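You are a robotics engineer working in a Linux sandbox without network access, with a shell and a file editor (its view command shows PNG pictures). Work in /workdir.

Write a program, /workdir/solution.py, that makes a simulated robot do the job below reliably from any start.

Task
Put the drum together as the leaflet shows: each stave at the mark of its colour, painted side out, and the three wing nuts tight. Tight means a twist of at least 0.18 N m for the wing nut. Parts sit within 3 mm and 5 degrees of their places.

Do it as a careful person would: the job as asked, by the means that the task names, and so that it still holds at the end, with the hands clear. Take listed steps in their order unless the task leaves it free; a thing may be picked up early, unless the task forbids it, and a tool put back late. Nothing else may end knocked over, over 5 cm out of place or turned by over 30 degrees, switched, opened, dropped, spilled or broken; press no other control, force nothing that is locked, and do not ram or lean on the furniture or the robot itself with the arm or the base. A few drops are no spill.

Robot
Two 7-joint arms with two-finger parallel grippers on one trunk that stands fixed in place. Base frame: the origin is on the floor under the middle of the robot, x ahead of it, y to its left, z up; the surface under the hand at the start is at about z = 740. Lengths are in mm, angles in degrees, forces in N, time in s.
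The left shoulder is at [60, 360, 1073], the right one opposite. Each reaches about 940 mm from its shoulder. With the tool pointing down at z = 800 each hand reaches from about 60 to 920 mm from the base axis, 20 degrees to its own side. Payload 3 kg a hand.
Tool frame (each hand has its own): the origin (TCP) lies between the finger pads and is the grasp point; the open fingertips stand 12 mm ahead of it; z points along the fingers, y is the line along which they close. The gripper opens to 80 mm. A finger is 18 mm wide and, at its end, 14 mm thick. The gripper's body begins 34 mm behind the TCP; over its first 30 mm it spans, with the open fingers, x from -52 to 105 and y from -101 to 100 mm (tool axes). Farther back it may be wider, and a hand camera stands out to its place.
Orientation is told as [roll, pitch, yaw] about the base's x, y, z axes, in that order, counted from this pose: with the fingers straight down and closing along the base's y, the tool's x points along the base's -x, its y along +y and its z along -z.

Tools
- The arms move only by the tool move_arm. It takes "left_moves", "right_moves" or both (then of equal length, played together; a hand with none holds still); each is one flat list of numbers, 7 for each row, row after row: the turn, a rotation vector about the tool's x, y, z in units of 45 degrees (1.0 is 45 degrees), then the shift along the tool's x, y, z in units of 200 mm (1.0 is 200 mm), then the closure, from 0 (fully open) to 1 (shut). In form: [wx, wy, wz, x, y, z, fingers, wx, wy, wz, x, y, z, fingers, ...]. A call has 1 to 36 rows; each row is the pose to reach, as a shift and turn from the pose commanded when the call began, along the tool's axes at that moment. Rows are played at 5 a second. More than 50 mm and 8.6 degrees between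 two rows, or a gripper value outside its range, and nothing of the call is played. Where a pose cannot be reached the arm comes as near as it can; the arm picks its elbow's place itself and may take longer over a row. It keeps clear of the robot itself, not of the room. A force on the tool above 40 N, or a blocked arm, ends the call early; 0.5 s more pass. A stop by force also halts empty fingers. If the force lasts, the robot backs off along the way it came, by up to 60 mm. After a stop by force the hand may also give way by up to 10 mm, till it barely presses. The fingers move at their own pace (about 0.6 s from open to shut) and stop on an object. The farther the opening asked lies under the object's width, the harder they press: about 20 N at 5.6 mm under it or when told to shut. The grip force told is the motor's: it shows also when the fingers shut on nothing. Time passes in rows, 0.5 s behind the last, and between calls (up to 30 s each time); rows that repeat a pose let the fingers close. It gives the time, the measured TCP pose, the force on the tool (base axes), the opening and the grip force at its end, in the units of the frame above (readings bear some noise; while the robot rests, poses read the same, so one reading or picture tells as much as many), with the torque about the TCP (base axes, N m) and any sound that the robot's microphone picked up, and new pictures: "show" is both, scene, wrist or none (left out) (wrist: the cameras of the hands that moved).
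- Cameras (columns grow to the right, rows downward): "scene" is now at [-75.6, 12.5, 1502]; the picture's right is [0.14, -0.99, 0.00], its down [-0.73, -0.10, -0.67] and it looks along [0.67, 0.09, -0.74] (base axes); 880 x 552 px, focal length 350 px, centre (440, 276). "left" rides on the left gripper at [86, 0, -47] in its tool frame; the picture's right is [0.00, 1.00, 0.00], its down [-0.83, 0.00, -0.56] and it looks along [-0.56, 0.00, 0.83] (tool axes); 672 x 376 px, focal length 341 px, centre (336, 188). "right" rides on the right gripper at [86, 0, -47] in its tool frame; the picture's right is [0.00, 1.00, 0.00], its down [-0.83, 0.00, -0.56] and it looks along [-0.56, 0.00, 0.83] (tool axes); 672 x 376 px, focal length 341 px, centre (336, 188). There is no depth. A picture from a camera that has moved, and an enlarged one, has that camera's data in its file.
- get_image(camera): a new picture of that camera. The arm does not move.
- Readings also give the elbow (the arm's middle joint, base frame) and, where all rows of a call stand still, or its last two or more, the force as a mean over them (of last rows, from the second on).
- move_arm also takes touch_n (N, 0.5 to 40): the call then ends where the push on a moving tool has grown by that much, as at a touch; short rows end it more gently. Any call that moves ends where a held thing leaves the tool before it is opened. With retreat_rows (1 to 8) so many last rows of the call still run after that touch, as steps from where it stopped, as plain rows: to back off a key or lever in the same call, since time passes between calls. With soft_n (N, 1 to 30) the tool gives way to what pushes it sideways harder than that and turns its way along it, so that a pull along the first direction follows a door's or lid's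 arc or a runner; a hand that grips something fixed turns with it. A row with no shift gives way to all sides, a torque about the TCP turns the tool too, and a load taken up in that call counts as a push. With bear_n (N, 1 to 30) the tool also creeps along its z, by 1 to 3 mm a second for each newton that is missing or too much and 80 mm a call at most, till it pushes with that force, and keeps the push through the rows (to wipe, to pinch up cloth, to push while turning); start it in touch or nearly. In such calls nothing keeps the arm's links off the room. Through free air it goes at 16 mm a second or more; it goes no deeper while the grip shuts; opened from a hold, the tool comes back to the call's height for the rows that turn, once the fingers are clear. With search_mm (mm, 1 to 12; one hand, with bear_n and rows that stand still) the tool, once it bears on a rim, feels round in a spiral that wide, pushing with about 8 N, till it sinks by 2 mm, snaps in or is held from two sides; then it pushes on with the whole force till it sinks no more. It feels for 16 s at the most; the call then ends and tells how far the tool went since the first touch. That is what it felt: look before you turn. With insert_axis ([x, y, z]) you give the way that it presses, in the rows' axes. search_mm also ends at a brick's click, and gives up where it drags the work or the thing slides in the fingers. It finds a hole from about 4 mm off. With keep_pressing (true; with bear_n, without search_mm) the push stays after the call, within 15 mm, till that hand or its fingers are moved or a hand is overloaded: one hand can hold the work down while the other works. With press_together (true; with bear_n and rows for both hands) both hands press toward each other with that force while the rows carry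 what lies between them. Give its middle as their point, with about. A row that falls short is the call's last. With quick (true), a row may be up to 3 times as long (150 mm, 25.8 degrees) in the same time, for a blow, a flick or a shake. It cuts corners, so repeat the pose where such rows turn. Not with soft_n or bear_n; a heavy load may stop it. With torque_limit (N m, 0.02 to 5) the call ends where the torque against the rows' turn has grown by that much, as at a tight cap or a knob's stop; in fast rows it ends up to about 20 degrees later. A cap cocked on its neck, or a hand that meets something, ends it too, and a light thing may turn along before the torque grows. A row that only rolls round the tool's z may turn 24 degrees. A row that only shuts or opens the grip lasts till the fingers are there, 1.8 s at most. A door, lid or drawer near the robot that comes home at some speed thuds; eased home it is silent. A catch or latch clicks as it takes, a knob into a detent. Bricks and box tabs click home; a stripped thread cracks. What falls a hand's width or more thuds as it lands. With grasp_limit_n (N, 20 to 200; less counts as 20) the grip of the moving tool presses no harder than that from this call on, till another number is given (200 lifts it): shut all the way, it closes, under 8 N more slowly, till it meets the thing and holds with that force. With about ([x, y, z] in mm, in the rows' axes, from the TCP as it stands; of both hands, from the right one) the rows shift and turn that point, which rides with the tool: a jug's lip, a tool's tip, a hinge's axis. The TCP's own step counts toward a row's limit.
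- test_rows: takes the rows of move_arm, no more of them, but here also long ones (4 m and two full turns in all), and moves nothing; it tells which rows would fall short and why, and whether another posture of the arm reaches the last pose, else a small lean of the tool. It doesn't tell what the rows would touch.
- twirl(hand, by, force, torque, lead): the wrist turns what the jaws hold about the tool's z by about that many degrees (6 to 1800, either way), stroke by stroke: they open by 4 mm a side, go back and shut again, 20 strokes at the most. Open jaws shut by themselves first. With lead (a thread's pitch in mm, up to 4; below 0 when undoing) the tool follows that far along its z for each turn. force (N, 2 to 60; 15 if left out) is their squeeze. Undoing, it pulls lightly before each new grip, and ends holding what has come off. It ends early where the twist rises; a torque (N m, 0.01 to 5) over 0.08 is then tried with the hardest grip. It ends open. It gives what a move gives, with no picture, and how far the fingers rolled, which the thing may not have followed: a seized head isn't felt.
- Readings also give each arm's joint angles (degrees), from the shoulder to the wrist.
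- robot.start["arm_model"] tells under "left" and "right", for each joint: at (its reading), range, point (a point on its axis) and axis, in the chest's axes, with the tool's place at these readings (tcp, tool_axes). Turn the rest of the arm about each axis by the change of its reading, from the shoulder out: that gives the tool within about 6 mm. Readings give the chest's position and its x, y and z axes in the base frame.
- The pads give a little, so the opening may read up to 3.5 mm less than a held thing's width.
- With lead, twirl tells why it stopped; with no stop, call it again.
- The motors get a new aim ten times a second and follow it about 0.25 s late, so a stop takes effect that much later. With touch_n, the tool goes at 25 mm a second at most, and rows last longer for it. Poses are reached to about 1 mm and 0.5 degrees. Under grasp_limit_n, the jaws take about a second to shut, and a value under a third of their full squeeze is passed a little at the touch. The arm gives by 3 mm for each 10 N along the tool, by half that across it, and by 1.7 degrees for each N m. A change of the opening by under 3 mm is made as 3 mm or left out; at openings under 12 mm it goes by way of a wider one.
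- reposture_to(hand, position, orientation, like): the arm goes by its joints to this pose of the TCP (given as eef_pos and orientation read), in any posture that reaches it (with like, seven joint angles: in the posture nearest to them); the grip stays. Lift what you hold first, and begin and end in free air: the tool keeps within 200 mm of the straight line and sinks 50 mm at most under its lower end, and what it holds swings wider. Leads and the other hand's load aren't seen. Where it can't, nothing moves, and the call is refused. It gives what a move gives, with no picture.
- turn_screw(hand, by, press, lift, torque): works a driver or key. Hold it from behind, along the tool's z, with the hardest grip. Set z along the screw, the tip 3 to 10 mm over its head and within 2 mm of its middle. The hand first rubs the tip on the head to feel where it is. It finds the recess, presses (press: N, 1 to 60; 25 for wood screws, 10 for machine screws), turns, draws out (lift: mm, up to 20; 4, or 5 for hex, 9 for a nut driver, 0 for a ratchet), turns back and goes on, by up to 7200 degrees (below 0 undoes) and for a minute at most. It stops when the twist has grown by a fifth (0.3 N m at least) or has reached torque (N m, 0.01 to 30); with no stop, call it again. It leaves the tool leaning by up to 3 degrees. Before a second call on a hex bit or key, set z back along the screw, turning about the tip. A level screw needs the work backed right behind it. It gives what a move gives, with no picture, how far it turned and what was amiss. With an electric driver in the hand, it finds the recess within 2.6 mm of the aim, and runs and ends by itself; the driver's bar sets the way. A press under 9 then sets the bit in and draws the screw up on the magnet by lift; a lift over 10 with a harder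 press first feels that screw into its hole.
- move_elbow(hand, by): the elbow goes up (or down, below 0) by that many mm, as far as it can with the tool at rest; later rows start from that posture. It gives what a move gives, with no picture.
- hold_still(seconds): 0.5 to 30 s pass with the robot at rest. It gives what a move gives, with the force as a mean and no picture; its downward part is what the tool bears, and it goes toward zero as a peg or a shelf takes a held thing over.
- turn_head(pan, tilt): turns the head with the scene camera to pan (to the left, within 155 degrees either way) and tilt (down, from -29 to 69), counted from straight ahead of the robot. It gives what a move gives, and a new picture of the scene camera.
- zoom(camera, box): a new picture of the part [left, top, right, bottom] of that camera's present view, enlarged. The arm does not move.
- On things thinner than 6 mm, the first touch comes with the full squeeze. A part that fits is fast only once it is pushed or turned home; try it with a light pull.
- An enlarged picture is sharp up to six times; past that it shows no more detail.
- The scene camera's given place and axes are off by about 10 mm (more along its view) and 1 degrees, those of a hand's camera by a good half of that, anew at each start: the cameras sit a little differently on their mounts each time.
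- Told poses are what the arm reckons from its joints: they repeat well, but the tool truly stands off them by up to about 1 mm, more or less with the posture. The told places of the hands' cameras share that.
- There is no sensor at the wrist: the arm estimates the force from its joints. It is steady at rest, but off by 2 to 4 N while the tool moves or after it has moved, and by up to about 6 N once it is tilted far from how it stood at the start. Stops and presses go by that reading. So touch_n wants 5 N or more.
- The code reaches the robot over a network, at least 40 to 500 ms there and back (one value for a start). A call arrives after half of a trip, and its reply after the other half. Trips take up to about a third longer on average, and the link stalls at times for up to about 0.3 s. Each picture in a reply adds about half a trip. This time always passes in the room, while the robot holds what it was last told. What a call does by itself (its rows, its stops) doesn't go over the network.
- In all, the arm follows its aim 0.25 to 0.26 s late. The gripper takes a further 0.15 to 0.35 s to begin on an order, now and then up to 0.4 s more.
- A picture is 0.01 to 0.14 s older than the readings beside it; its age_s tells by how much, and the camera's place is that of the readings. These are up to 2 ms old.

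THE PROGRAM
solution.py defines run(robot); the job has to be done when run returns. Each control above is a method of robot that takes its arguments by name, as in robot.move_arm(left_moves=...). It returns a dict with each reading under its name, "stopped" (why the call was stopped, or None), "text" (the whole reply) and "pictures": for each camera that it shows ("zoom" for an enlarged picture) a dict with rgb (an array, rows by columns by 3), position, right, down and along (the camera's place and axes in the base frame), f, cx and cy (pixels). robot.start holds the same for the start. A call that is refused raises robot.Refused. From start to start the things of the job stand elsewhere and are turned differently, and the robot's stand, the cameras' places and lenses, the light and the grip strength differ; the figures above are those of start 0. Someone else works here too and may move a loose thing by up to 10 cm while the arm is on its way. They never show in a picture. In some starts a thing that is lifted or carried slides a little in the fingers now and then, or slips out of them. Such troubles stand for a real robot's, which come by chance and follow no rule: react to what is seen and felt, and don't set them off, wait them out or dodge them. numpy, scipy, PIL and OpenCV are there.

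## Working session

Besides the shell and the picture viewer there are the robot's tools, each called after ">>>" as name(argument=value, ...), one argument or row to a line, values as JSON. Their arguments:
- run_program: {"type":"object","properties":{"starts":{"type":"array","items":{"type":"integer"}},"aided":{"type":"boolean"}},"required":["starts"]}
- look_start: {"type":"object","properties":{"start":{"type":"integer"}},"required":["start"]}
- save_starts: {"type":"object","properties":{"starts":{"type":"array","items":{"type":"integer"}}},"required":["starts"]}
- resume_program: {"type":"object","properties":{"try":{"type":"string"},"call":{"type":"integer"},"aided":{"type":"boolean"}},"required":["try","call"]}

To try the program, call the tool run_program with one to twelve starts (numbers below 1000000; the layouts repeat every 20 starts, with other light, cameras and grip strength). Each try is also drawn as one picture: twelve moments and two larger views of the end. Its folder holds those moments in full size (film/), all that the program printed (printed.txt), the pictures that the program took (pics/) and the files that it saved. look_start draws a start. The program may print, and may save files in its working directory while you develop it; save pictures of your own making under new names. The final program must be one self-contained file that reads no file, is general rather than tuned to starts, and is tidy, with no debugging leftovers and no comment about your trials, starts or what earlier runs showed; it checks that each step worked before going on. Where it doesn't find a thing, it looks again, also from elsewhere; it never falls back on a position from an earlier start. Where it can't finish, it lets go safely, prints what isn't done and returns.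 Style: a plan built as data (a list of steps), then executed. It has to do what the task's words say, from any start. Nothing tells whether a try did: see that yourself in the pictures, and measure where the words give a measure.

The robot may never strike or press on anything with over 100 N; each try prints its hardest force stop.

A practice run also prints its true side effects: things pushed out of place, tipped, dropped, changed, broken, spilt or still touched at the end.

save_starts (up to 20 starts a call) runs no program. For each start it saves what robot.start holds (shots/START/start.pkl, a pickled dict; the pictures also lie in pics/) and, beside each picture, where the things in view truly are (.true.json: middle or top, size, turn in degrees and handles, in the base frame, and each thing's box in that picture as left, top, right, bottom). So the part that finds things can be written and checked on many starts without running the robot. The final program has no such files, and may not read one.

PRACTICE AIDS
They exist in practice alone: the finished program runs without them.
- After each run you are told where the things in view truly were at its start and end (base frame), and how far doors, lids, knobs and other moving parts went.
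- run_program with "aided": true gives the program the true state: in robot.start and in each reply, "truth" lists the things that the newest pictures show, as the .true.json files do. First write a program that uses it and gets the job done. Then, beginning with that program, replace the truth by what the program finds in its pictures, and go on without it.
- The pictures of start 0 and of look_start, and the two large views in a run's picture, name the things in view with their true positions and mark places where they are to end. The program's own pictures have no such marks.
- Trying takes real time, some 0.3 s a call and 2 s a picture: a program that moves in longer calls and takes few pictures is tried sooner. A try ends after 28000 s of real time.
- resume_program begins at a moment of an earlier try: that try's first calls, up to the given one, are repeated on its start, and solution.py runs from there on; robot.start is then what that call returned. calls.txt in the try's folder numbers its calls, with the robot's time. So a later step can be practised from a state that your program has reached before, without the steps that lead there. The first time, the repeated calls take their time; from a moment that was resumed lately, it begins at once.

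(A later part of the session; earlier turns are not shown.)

```bash
cd /workdir && ls && wc -l src/*.py && cat src/g_moves.py
```

```text
ba0.py
ba1.py
ba2.py
build.py
coarse0.pkl
coarse1.pkl
dev.py
ds.pkl
ds.py
dv.py
e1.py
e2.py
e3.py
e4.py
e5.py
e6.py
ed.py
g1.py
g2.py
g3.py
g4.py
g5.py
g6.py
he0.npy
he1.npy
hooks.py
lg.py
lib0.py
lib1.py
lq.py
ls2.py
mont.py
o0.txt
o1.txt
o2.txt
o3.txt
o4.txt
p1.py
p_under.py
patch.py
pics
rp.py
runs
s0.txt
s1.txt
shots
sim.py
solution.py
src
src_039
src_043
src_049
src_052
src_054
src_bak1
src_v1
start0
t1.py
t2.py
t20.py
t21.py
t22.py
t23.py
t24.py
t25.py
t26.py
t27.py
t28.py
t29.py
t3.py
t30.py
t31.py
t32.py
t33.py
t34.py
t35.py
t36.py
t37.py
t4.py
t40.py
t41.py
t42.py
t43.py
t44.py
t45.py
t46.py
t47.py
t48.py
t49.py
t5.py
t50.py
t50o.py
t51.py
t52.py
t53.py
t54.py
t55.py
t56.py
t57.py
t58.py
t59.py
t6.py
t60.py
t61.py
t62.py
t63.py
t64.py
t65.py
t66.py
t67.py
t68.py
t69.py
t7.py
t70.py
tl.py
tools_show.py
tq.py
trk.py
v
   125 src/a_geom.py
   162 src/b_shapes.py
   353 src/c_vision.py
   313 src/d_arm.py
   285 src/e_find.py
   393 src/f_bench.py
   501 src/g_moves.py
   506 src/h_work.py
  2638 total
# ---------------------------------------------------------------- grasps and routes

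WING_HEIGHT, WING_SPAN, WINGS_OPEN = 19.0, 39.3, 54.0


class Grasp:
    """The tool's pose in a part's frame, the opening to come with, and the width that the fingers then meet.

    In a flush one the fingertips go down till they touch what the part lies on. A rough one
    does not square the part, and serves only to fetch it to a better place.
    """

    def __init__(self, tool, opening, width, cost=0.0, flush=False, rough=False):
        self.tool, self.opening, self.width, self.cost = tool, opening, width, cost + rough
        self.flush, self.rough = flush, rough

    def unlikeness(self, grasp):
        return abs((self.tool - grasp.tool)[:3] * [30, 30, 30, 1]).sum() + 5 * abs(self.opening - grasp.opening)


def wall_grasps(shape, bearings, opening, upper, lower):
    """Grasps of a round part's wall from either face: square ones, and rough ones that lean along the wall.

    For each face are given the wall's radius and width, and the height that the fingertips reach in the two cases.
    """
    out = []
    for face, (radius, width, *tips) in (np.eye(4), upper), (spin(X, 180), lower):
        for bearing, side, lean in grid(bearings, [-90, 90], span(38, 19)):
            axes = downward(bearing + side) @ turn(lean * Y)
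            height = face[2, 2] * tips[int(lean != 0)] - 12 * axes[2, 2] + 9 * abs(axes[2, 0])
            out.append(Grasp(face @ pose(polar(radius, bearing, height), axes), opening, width, abs(lean) / 90, rough=lean != 0))
    return [g for g in out if hand_gaps(g.tool, g.opening, shape.cloud)[4:].min() > 4]


def closing(ways, leans, tilts=(0,)):
    """Tool axes that come from above and close along those directions, with leans about that line and tilts of it."""
    square = [turn(swing(way * [1, 1, 0], way)) @ downward(heading(way) + side) for way in np.reshape(ways, (-1, 3)) for side in (-90, 90)]
    return [axes @ turn(lean * Y) @ turn(tilt * X) for axes in square for lean in leans for tilt in tilts]


def low_grasps(part, point, attitudes, floor, opening, width, cost=0.0, flush=False, rough=False, least=1.5):
    """Grasps with the fingers as far past the point as the floor lets them go, but the TCP short of it by least."""
    out = []
    for axes in (axes for axes in attitudes if axes[2, 2] < -0.45):
        tool = pose(apply(part.pose, point), axes) @ shift(x=np.sign(round(axes[2, 0], 3)) * max(3.3, 6.4 * abs(axes[2, 0])))
        lowest = tool[2, 3] + 12 * axes[2, 2] - 9 * abs(axes[2, 0]) - (opening / 2 + 14) * abs(axes[2, 1])
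        depth = max((floor + (1 if flush else 2) - lowest) / -axes[2, 2], least)
        if depth < 9.5 + flush:
            out.append(Grasp(inv(part.pose) @ backed(tool, depth), opening, width, cost + angle(axes[:, 2], -Z) / 150,
                             flush and depth > least, rough))
    return out


TOP_GRASPS = [Grasp(pose(-4 * Z, downward(yaw) @ turn(lean * Y)), 26, 10.5, abs(lean) / 90)
              for yaw in (0, 180) for lean in (0, -12, 12, -26, 26, -40, 40)]


def stave_grasps(stave, floor):
    """By the faces at its top end; else across its width, squarely or askew; else by the faces elsewhere."""
    across, face = stave.pose[:3, 0], stave.pose[:3, 1]
    across, leans, out = across * [1, 1, abs(across[2]) > 0.14], (0, -20, 20, -38, 38), []
    askew = turn(np.outer([-32, -17, 17, 32], Z)) @ across
    for down in 90, 70, 110, 48, 26:
        point, cost = [0, 2.5, -down], abs(down - 80) / 100
        out += low_grasps(stave, point, closing(across, leans), floor - 1, 62, 46, cost, True)
        out += low_grasps(stave, point, closing(across, leans), floor, 56, 46, cost + 1, least=8)
        out += low_grasps(stave, point, closing(across, leans, (-7, 7)), floor - 1, 58, 46, cost, True, True)
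        out += low_grasps(stave, point, closing(askew, leans[:3]), floor - 1, 80, 53, cost, True, True)
        for x in -17, 17:
            out += low_grasps(stave, [x, 0, -down], closing(face, leans), floor, 26, 10.5, cost, rough=True)
    for y, down in itertools.product((1.4, -3, 6), (6, 114)):
        out += low_grasps(stave, [0, y, -down], closing(across, leans), floor, 58, 46, rough=True)
    out += low_grasps(stave, [0, 0, -128], closing(face, leans), floor, 24, 7, rough=True, least=4)
    return TOP_GRASPS + [g for g in out if hand_gaps(g.tool, g.opening, STAVE.cloud)[4:].min() > 4]


def nut_grasps(nut, floor):
    """By the tips of its wings; roughly also by its barrel, or aslant."""
    leans = (0, -9, 9, -20, 20, -29, 29, -43, 43)
    if abs(nut.pose[2, 2]) > 0.7:
        wings = heading(nut.pose[:, 1])
        return low_grasps(nut, 17.5 * Z, closing(polar(1, wings), leans), floor, WINGS_OPEN, WING_SPAN) \
            + low_grasps(nut, 17.5 * Z, closing(polar(1, wings), leans, (-12, 12)), floor, WINGS_OPEN, WING_SPAN, rough=True) \
            + low_grasps(nut, 8 * Z, closing(polar(1, wings + np.array([60, 90, 120])), leans), floor, 44, 18, rough=True)
    wings, roll = heading(nut.pose[:, 2]) + 90, abs(nut.pose[2, 1])
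    tips = (15.5 if nut.pose[2, 2] < -0.25 else 17.5) * Z
    out = low_grasps(nut, tips, closing(polar(1, wings), leans[:3] if roll > 0.12 else leans), floor, WINGS_OPEN, WING_SPAN - 3 * roll, 0, True)
    out += low_grasps(nut, 10 * Z, closing(polar(1, wings + 90), leans), floor, 42, 20, 0.3, True, True)
    for side in -1, 1:
        aslant = nut.pose[:3, :3] @ [0, 0.77 * side, -0.63] * [1, 1, 0]
        out += low_grasps(nut, [0, -3.4 * side, 13], closing(aslant, leans), floor, 50, 35, 0, True, True)
    return out


def buffer_grasps(buffer, floor):
    """Across its axis; roughly also with the hand tilted, or by its ends."""
    leans, point = (0, -12, 12, -26, 26, -45, 45), 6 * Z + 3 * buffer.pose[2, :3]
    if abs(buffer.pose[2, 2]) > 0.7:
        return low_grasps(buffer, 6 * Z, closing(polar(1, np.arange(0, 180, 30)), leans), floor, 34, 19) \
            + low_grasps(buffer, point, closing(polar(1, np.arange(0, 180, 10)), span(36, 9), (0, -9, 9)), floor, 28, 19, 0, True, True)
    ends = heading(buffer.pose[:, 2])
    return low_grasps(buffer, 6 * Z, closing(polar(1, ends + 90), leans), floor, 36, 19) \
        + low_grasps(buffer, point, closing(polar(1, ends + span(40, 20)), leans, (0, -12, 12)), floor, 36, 14, rough=True)


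def presses_on(part):
    """The shut fingertips on the part's top, over its middle or farther along a stave. They count as grasps of no width."""
    points, out = apply(part.pose, part.shape.cloud), []
    for along in span(52 if part.kind == "stave" else 0, 26):
        spot = middle_of(part) + along * part.pose[:3, 2]
        spot[2] = points[np.linalg.norm((points - spot)[:, :2], axis=1) < 14, 2].max()
        out += [Grasp(inv(part.pose) @ pose(spot, axes) @ shift(9 * np.sign(round(axes[2, 0], 3)), 0, -12), 0, 0, abs(along) / 100)
                for axes in closing(polar(1, np.arange(0, 180, 15)), span(51, 17))]
    return out


WALL_GRASPS = {
    "ring": wall_grasps(RING, span(180, 15)[1:], 40, (67.3, 21, 9, 5), (67.3, 21, 18, 18)),
    "head": wall_grasps(HEAD, span(180, 15)[1:], 20, (73.4, 6.5, 12, 10), (83, 6, 6.6, 6.6)),
    "hoop": wall_grasps(HOOP, grid(span(30, 15), [60, 180, 300]).sum(1), 18, (82.4, 5, 7, 3), (82.4, 5, 10, 13)),
}


class Planner:
    """Chooses hands, grasps and ways that keep clear of all that is known."""

    def __init__(self, rig, bench):
        self.rig, self.bench, self.tried = rig, bench, []

    def clears_table(self, tool, opening):
        low = hand_heights(tool, opening) - self.bench.floor
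        return tool[2, 2] < (0.1 if low.min() > 200 else -0.45) and low[:4].min() > -0.1 and low[4:].min() > 4

    def strain(self, hand, tool, opening, part=None, hover=40):
        """How awkward it is to come to that pose and to leave it; infinite where it cannot be done."""
        arm, floor = self.rig.arms[hand], self.bench.floor
        twist, stretch = abs(arm.wrist(tool)), max(arm.stretch(tool), arm.stretch(raised(tool, min(hover, 40))))
        if twist > 152 or max(stretch, arm.stretch(raised(tool, hover))) > 706 or not self.clears_table(tool, opening):
            return np.inf
        cloud, tree = self.bench.obstacles(part)
        gaps = hand_gaps(tool, opening, cloud)
        fingers, body = gaps[:4].min(), min(gaps[4:].min(), hand_heights(tool, opening)[4:].min() - floor)
        if fingers < 0.7 or body < 4 or hand_gaps(backed(tool, 38), opening, cloud, 3).min() < 2:
            return np.inf
        if overhung(tool, cloud, 3) or overhung(backed(tool, 38), cloud, 3):
            return np.inf
        joints = arm.posture(tool)
        room = -1 if joints is None else arm.gap(joints, tree, floor)
        if room < 8:
            return np.inf
        return (np.exp(-fingers / 5) + 2 * np.exp(-body / 10) + 2 * np.exp(-room / 20) + (twist / 150) ** 4
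                + (max(stretch - 640, 0) / 66) ** 2 + angle(tool[:3, 2], -Z) / 120 + 0.8 * arm.overbent(joints))

    def grasps(self, part):
        if part.kind in WALLED:
            return WALL_GRASPS[part.kind]
        return {"stave": stave_grasps, "nut": nut_grasps, "buffer": buffer_grasps}[part.kind](part, self.bench.level_under(part))

    def repeats(self, tool):
        """How often a hand has gone for about that pose before, and the part is there still."""
        return sum(norm(at(tool) - at(t)) < 7 and abs(tool - t)[:3, :3].max() < 0.25 for t in self.tried)

    def rated(self, part, grasps):
        """Those of the grasps that can be made, as (cost, hand, grasp), the easiest first."""
        picks = [(grasp.cost + self.strain(hand, tool, grasp.opening, part) + self.repeats(tool), hand, grasp)
                 for grasp in grasps for hand in HANDS for tool in [part.pose @ grasp.tool]]
        return sorted((p for p in picks if p[0] < np.inf), key=lambda p: p[0])

    def picks(self, part):
        """The ways to take the part. Awkward grasps count only where the others are hard."""
        grasps = self.grasps(part)
        picks = self.rated(part, [g for g in grasps if g.cost < 1])
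        if not picks or picks[0][0] >= 2:
            picks = sorted(picks + self.rated(part, [g for g in grasps if g.cost >= 1]), key=lambda p: p[0])
        return picks

    def room_along(self, hand, path, opening):
        """The least room that the hand, the arm and what is held have along the path."""
        arm, held, floor = self.rig.arms[hand], self.rig.held[hand], self.bench.floor
        (cloud, tree), joints, least = self.bench.obstacles(), self.rig.joints(hand), np.inf
        load = apply(held.pose, held.shape.cloud[::3]) if held else None
        for tool in path:
            joints = arm.solve(tool, joints, 20)
            if joints is None:
                return -np.inf
            least = min(least, *hand_gaps(tool, opening, cloud), *hand_heights(tool, opening) - floor, arm.gap(joints, tree, floor) + 8)
            if held:
                points = apply(tool, load)
                least = min(least, tree.query(points, distance_upper_bound=60)[0].min(), points[:, 2].min() - floor)
        return least

    def way(self, hand, goal, width):
        """The stops of a way that goes up as far as is needed and across to over the goal, or None."""
        arm, start, ways = self.rig.arms[hand], self.rig.tool(hand), []
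        for height in max(start[2, 3], goal[2, 3]) + np.arange(0, 360, 20):
            if ways and height > 1200:
                break
            first, last = (self.drawn_in(arm, raised(frame, height - frame[2, 3])) for frame in (start, goal))
            for stops in [first, last], [first, self.midway(arm, first, last), last]:
                across = [first] + [f for a, b in zip(stops, stops[1:]) for f in arm.between(a, b, 20, 8)]
                ways.append((self.room_along(hand, across, width), stops))
                if ways[-1][0] > -np.inf:
                    break
            if ways[-1][0] > 20:
                break
        room, stops = max(ways, key=lambda w: w[0])
        return stops if room > 6 else None

    def travel(self, hand, goal, opening=None):
        """Goes up, across, and down to the pose, slowly where the hand passes close to something."""
        rig, width = self.rig, max(self.rig.opening(hand), opening or 0)
        stops = self.way(hand, goal, width)
        if not stops and (rig.joints(hand)[5] < 0 or rig.swivel(hand) > 40):
            rig.unwind(hand)
            stops = self.way(hand, goal, width)
        if not stops:
            raise Trouble(f"there is no way for the {hand} arm")
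        leaving, coming = (overhung(frame, self.bench.obstacles()[0], 12) for frame in (rig.tool(hand), goal))
        if leaving:
            self.creep(hand, stops[0])
        rig.move(hand, *stops, *[goal][coming:], opening=opening, step=30 if rig.held[hand] else 40)
        if coming:
            self.creep(hand, goal)

    def way_out(self, part):
        """The shifts that free a part that has been taken: up, and for a round one away from what it leans on and up past that."""
        if part.kind not in WALLED:
            return [24 * Z]
        points, tree, ways = apply(self.rig.where(part), part.shape.cloud), self.bench.obstacles()[1], []
        shares, heights = np.linspace(0.25, 1, 4)[:, None], np.arange(8, 220, 8)[:, None] * Z
        for first in 24 * Z + np.vstack([0 * Z, polar(14, span(180, 45)[1:]), polar(30, span(180, 30)[1:])]):
            aside, up = (np.minimum(tree.query(points + leg[:, None], distance_upper_bound=10)[0].min(1), 10)
                         for leg in (shares * first, first + heights))
            ways.append((aside.mean() + up.mean() - 0.01 * norm(first), [first, *(first + heights[up < 10][-1:] + 10 * Z)]))
        return max(ways, key=lambda w: w[0])[1]

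    def leave_edge(self, hand):
        """Carries the held part away from the table's edge before it goes up high."""
        rig, part = self.rig, self.rig.held[hand]
        start, middle = raised(rig.tool(hand), 20), middle_of(part, rig.where(part))

        def safety(way):
            return min(self.bench.margin(middle + way), 200) - 0.3 * norm(way)

        ways = [way for far in (70, 120, 170) for way in polar(far, span(180, 30)[1:]) if safety(way) > safety(0 * Z) + 25]
        for way in sorted(ways, key=safety, reverse=True):
            goal, width = pose(way) @ start, rig.opening(hand)
            if self.strain(hand, goal, width) < np.inf and self.room_along(hand, rig.path(hand, [start, goal], 20), width) > 12:
                rig.move(hand, start, goal, step=30)
                return

    def creep(self, hand, goal):
        start = self.rig.tool(hand)
        if self.rig.feel_way(hand, goal, 5, 10) > 4:
            self.rig.move(hand, start, step=10)
            raise Trouble(f"something is in the way of the {hand} hand")

    @staticmethod
    def drawn_in(arm, tool):
        """The pose, moved toward the shoulder if the arm would be stretched."""
        excess = max(arm.stretch(tool) - 700, 0)
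        return pose(1.2 * excess * unit((arm.points[0] - at(tool)) * [1, 1, 0])) @ tool

    @staticmethod
    def midway(arm, first, last):
        """A pose half way at a comfortable distance from the shoulder, with the tool upright."""
        middle = level(arm.between(first, last, norm(at(last) - at(first)) / 2 + 1, 400)[0] @ spin(X, 180)) @ spin(X, 180)
        way = (at(middle) - arm.points[0]) * [1, 1, 0]
        return pose(unit(way) * (np.clip(norm(way), 480, 620) - norm(way))) @ middle

    def parking(self, hand):
        return pose([380, 600 * self.rig.arms[hand].side, 1100], downward(0))

    def parked(self, hand):
        return norm(at(self.parking(hand)) - at(self.rig.tool(hand))) < 20

    def retire(self, hand):
        """Parks a hand that is above all things."""
        start = self.rig.tool(hand)
        self.rig.move(hand, raised(start, max(1100 - start[2, 3], 0)), self.parking(hand), step=45)

    def park(self, hand):
        if not self.parked(hand):
            self.travel(hand, self.parking(hand))
        if self.rig.swivel(hand) > 40:
            self.rig.unwind(hand)
            self.rig.move(hand, self.parking(hand))

    def call_up(self, hand):
        """Makes room for that hand, and sets its posture right if need be."""
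        self.park(other(hand))
        if self.rig.swivel(hand) > 70:
            self.park(hand)


class Move:
    """One carry: a hand takes the part with a grasp and brings it to the goal, a pose of the part.

    It ends in the seat or on the table. With a second grasp, the other hand takes the part over on the way.
    """

    def __init__(self, cost, part, hand, grasp, goal, seats, second=None):
        self.cost, self.part, self.hand, self.grasp = cost, part, hand, grasp
        self.goal, self.seats, self.second = goal, seats, second


def cheapest(moves):
    return min((m for m in moves if m and m.cost < np.inf), key=lambda m: m.cost, default=None)


class Router:
    """Finds how a part gets to its seat: straight, from hand to hand, or by way of the table."""

    def __init__(self, planner):
        self.planner, self.rig, self.bench = planner, planner.rig, planner.bench

    def first_move(self, step):
        """The next move for the step. What lies on the base is cleared first, and a stray stave is used first."""
        loose = [p for p in self.bench.parts if p.known and not p.placed]
        wanted = [p for p in loose if p.name == step.name]
        strays = sorted((p for p in wanted if not self.bench.in_rack(p)), key=self.bench.on_base, reverse=True)
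        for part in loose:
            if part not in strays[:1] and self.bench.on_base(part) and (move := self.shifting(part)):
                return move
        for parts, stops in itertools.product((strays, [p for p in wanted if p not in strays]), range(3)):
            move = cheapest([self.route(step, part, stops) for part in parts])
            if move:
                return move
        for part in wanted:
            if move := self.shifting(part):
                return move
        raise Trouble(f"the {step.name} cannot be taken where it is" if wanted else f"the {step.name} is not to be found")

    def shifting(self, part):
        """Any move that brings the part to more room, or None."""
        return next(itertools.chain(self.stagings(part, self.planner.picks(part)), self.draggings(part)), None)

    def route(self, step, part, stops):
        picks = self.planner.picks(part)
        if not stops:
            return self.straight(step, part, picks) or self.passed_on(step, part, picks)
        before = part.pose
        for move in itertools.islice(self.stagings(part, picks), 18):
            part.pose = self.settled(part, move.goal)
            onward = self.route(step, part, stops - 1)
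            part.pose = before
            if onward and (onward.cost < 4 or stops > 1):
                return move
        return None

    def seating(self, step, part, hand, grasp, known):
        """The (cost, goal) of the easiest way to set the part in with that grasp."""
        best = (np.inf, None)
        for turned in step.turns:
            goal = self.bench.base.pose @ step.seat @ spin(Z, turned)
            if step.kind == "buffer" and grasp.tool[2, 2] > 0:
                goal = goal @ shift(z=12) @ spin(X, 180)
            tool = raised(goal @ grasp.tool, step.short + 1.5)
            if angle(tool[:3, 2], -Z) > step.lean or grasp.rough:
                continue
            key = hand, (np.round(tool[:3], 2) + 0.0).tobytes()
            if key not in known:
                known[key] = self.planner.strain(hand, tool, grasp.width + 8, part, step.above)
                if step.kind == "nut":
                    known[key] += abs(self.rig.arms[hand].wrist(tool) - 115) / 20
            best = min(best, (known[key], goal), key=lambda b: b[0])
        return best

    def straight(self, step, part, picks):
        best, known = None, {}
        for cost, hand, grasp in picks:
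            if best and cost > best.cost - 0.2:
                break
            more, goal = self.seating(step, part, hand, grasp, known)
            best = cheapest([best, Move(cost + more, part, hand, grasp, goal, True)])
        return best

    def passed_on(self, step, part, picks):
        """For a stave that is taken well below its top, or a round part that lies upside down: the other hand takes it over."""
        if part.kind == "stave":
            firsts, seconds = [p for p in picks if p[2].width > 40 and p[2].tool[2, 3] < -60], TOP_GRASPS
        else:
            firsts, seconds = [p for p in picks if p[2].tool[2, 2] > 0], WALL_GRASPS.get(part.kind, [])
        best, known, strain = None, {}, self.planner.strain
        for cost, hand, grasp in [p for p in firsts if seconds and not p[2].rough][:24]:
            if best and cost > best.cost - 1:
                break
            meeting, giver = self.meeting(hand, part, grasp.tool), apply(grasp.tool, HAND.cloud)
            fingers = apply(grasp.tool, grid(0, span(20, 20), span(10, 10)))
            cost += strain(hand, meeting @ grasp.tool, grasp.opening, part, 0)
            for second in (g for g in seconds if cost < np.inf and g.cost < 0.3 and g.tool[2, 2] < 0):
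                room = hand_gaps(second.tool, second.opening, np.vstack([giver, fingers])).min()
                if room > 25:
                    more, goal = self.seating(step, part, other(hand), second, known)
                    more += strain(other(hand), meeting @ second.tool, second.opening, part, 0) + 15 / room
                    best = cheapest([best, Move(cost + second.cost + more - 1.2, part, hand, grasp, goal, True, second)])
        return best

    def meeting(self, giver, part, tool):
        """The part's pose for the handing over, in which the two hands lean alike, each to its own side."""
        side = self.rig.arms[giver].side
        down, apart = -at(tool) * [1, 1, 0] if part.kind in WALLED else tool[:3, 2] - Z, tool[:3, 2] + Z
        axes = Rotation.align_vectors([-Z, -side * Y], unit([down, apart]))[0].as_matrix()
        return pose([540, 0, self.bench.floor + 380] if part.kind in WALLED else [470, -30 * side, self.bench.floor + 340], axes)

    def attitudes(self, part, grasp):
        """How the part may be turned when it is put down, as (cost, axes), the best first.

        A stave is laid flat, or so nearly that it sinks the rest of the way. A small part is set upright if it can be.
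        """
        axes, line = part.pose[:3, :3], (part.pose @ grasp.tool)[:3, 1]
        if part.kind == "stave":
            axes = turn(swing(line, line * [1, 1, 0])) @ axes
            axes, way = turn(swing(axes[:, 2], axes[:, 2] * [1, 1, 0])) @ axes, unit(line * [1, 1, 0])
            return [(abs(slope) / 25, turn(way * (slope + over)) @ axes) for slope in (0, -20, 20, -38, 38) for over in (0, 180)]
        if part.kind in WALLED:
            return [(0, turn(swing(axes[:, 2] * -grasp.tool[2, 2], Z)) @ axes)]
        ends = [axes[:, 2], -axes[:, 2]] if part.kind == "buffer" else [axes[:, 2]]
        if max(end[2] for end in ends) > 0.7:
            return [(0, turn(swing(axes[:, 2] * np.sign(axes[2, 2]), Z)) @ axes)]
        if grasp.rough:
            return [(0, axes)]
        out = [(8, turn(swing(axes[:, 2], axes[:, 2] * [1, 1, 0])) @ axes)]
        for end, tilt in itertools.product(ends, (0, 12, 24, 34)):
            way = line * np.sign(np.cross(end, Z) @ line)
            out.append((tilt / 30, turn(way * (angle(end, Z) - tilt)) @ axes))
        return sorted(out, key=lambda o: o[0])

    def settled(self, part, goal):
        """How the part comes to rest when it is let go in that pose. A nut on its side may well tip onto its wings."""
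        axes = goal[:3, :3]
        if self.bench.in_rack(Body(part.kind, part.shape, goal)):
            return goal
        upright = abs(axes[2, 2]) > 0.7 and part.kind != "stave"
        lying = polar(1, heading(axes[:, 2]), -0.49 * (part.kind == "nut"))
        axes = turn(swing(axes[:, 2], Z * np.sign(axes[2, 2]) if upright else lying)) @ axes
        if part.kind == "stave":
            axes = turn(swing(axes[:, 1], Z if axes[2, 1] > -0.1 else -Z)) @ axes
        return pose(middle_of(part, goal) * [1, 1, 0]) @ resting(part.shape, axes, self.bench.floor)

    def racking(self, part, hand, grasp):
        """The easiest move that stands a stave in a free slot of the rack, or None."""
        goals = [slot @ spin(Z, turned) for slot in self.bench.rack_slots() for turned in (0, 180)
                 if part.kind == "stave" and not self.bench.taken(part, slot)]
        return cheapest(Move(self.planner.strain(hand, raised(goal @ grasp.tool, 1), grasp.opening, part, 140),
                             part, hand, grasp, goal, False) for goal in goals)

    def leeways(self, part):
        """Shifts along the table that take the part to more room or nearer the robot and past nothing, the best first."""
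        points, middle, tree = apply(part.pose, part.shape.cloud), middle_of(part), self.bench.obstacles(part)[1]

        def merit(way):
            rooms = [tree.query(points + share * way)[0].min() for share in np.linspace(0, 1, int(norm(way) / 8) + 2)]
            free = min(rooms) > min(rooms[0] - 1, 6) and self.bench.margin(middle + way) > min(self.bench.margin(middle) - 5, 50)
            return min(rooms[-1], 50) - 0.15 * norm((middle + way)[:2] - HANDY) - 0.05 * norm(way) if free else -np.inf

        ways = np.concatenate([polar(far, heading(part.pose[:, 2]) + span(180, 360 / count)[1:])
                               for far, count in ((20, 8), (35, 12), (55, 12), (80, 18), (130, 24))])
        merits = np.array([merit(way) for way in ways])
        return ways[np.argsort(-merits)[:np.isfinite(merits).sum()]]

    def draggings(self, part):
        """Moves that draw a low part, with the shut fingers pressed on its top, to where it can be taken or else a bit that way."""
        planner, before, cloud = self.planner, part.pose, self.bench.obstacles(part)[0]
        if np.ptp(apply(before, part.shape.cloud)[:, 2]) > 70 or part.kind in WALLED:
            return

        def frees(way):
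            part.pose = pose(way) @ before
            picks, part.pose = planner.picks(part), before
            return bool(picks) and picks[0][0] < 6

        presses = planner.rated(part, presses_on(part))[:30]
        ways = self.leeways(part)[:24 * bool(presses)]
        for way in itertools.chain(filter(frees, ways), 18 * unit(ways)):
            shifts = pose(np.linspace(1.2 * way, 0 * way, int(norm(way) / 6), endpoint=False))
            for cost, hand, grasp in presses:
                tools = shifts @ before @ grasp.tool
                if planner.strain(hand, tools[0], 0, part) < np.inf and min(hand_gaps(t, 0, cloud).min() for t in tools) > 2.5:
                    yield Move(cost, part, hand, grasp, shifts[0] @ before, False)

    def stagings(self, part, picks):
        """Moves to free spots of the table, the easiest for each spot first."""
        room = {"stave": 72, "ring": 85, "head": 92, "hoop": 112}.get(part.kind, 40)
        ways = [Move(cost + more, part, hand, grasp, resting(part.shape, axes, self.bench.floor), False)
                for cost, hand, grasp in picks[:60] for more, axes in self.attitudes(part, grasp)]
        ways = [w for w in ways if self.planner.clears_table(raised(w.goal @ w.grasp.tool, 1), w.grasp.opening)]
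        for spot in self.bench.free_spots(room, part):
            moves = []
            for way in sorted(ways, key=lambda w: w.cost)[:24]:
                if not any(m.cost < way.cost - 1 for m in moves):
                    for goal in spread_out(way.goal, spot[None], span(180, 45)[1:]):
                        strain = self.planner.strain(way.hand, raised(goal @ way.grasp.tool, 1), way.grasp.opening, part)
                        moves += [Move(way.cost + strain, part, way.hand, way.grasp, goal, False)] if strain < np.inf else []
            kept = []
            for move in sorted(moves, key=lambda m: m.cost):
                if len(kept) < 6 and all(norm(turn_of(inv(k.goal) @ move.goal)) > 40 for k in kept):
                    kept.append(move)
                    yield move
```

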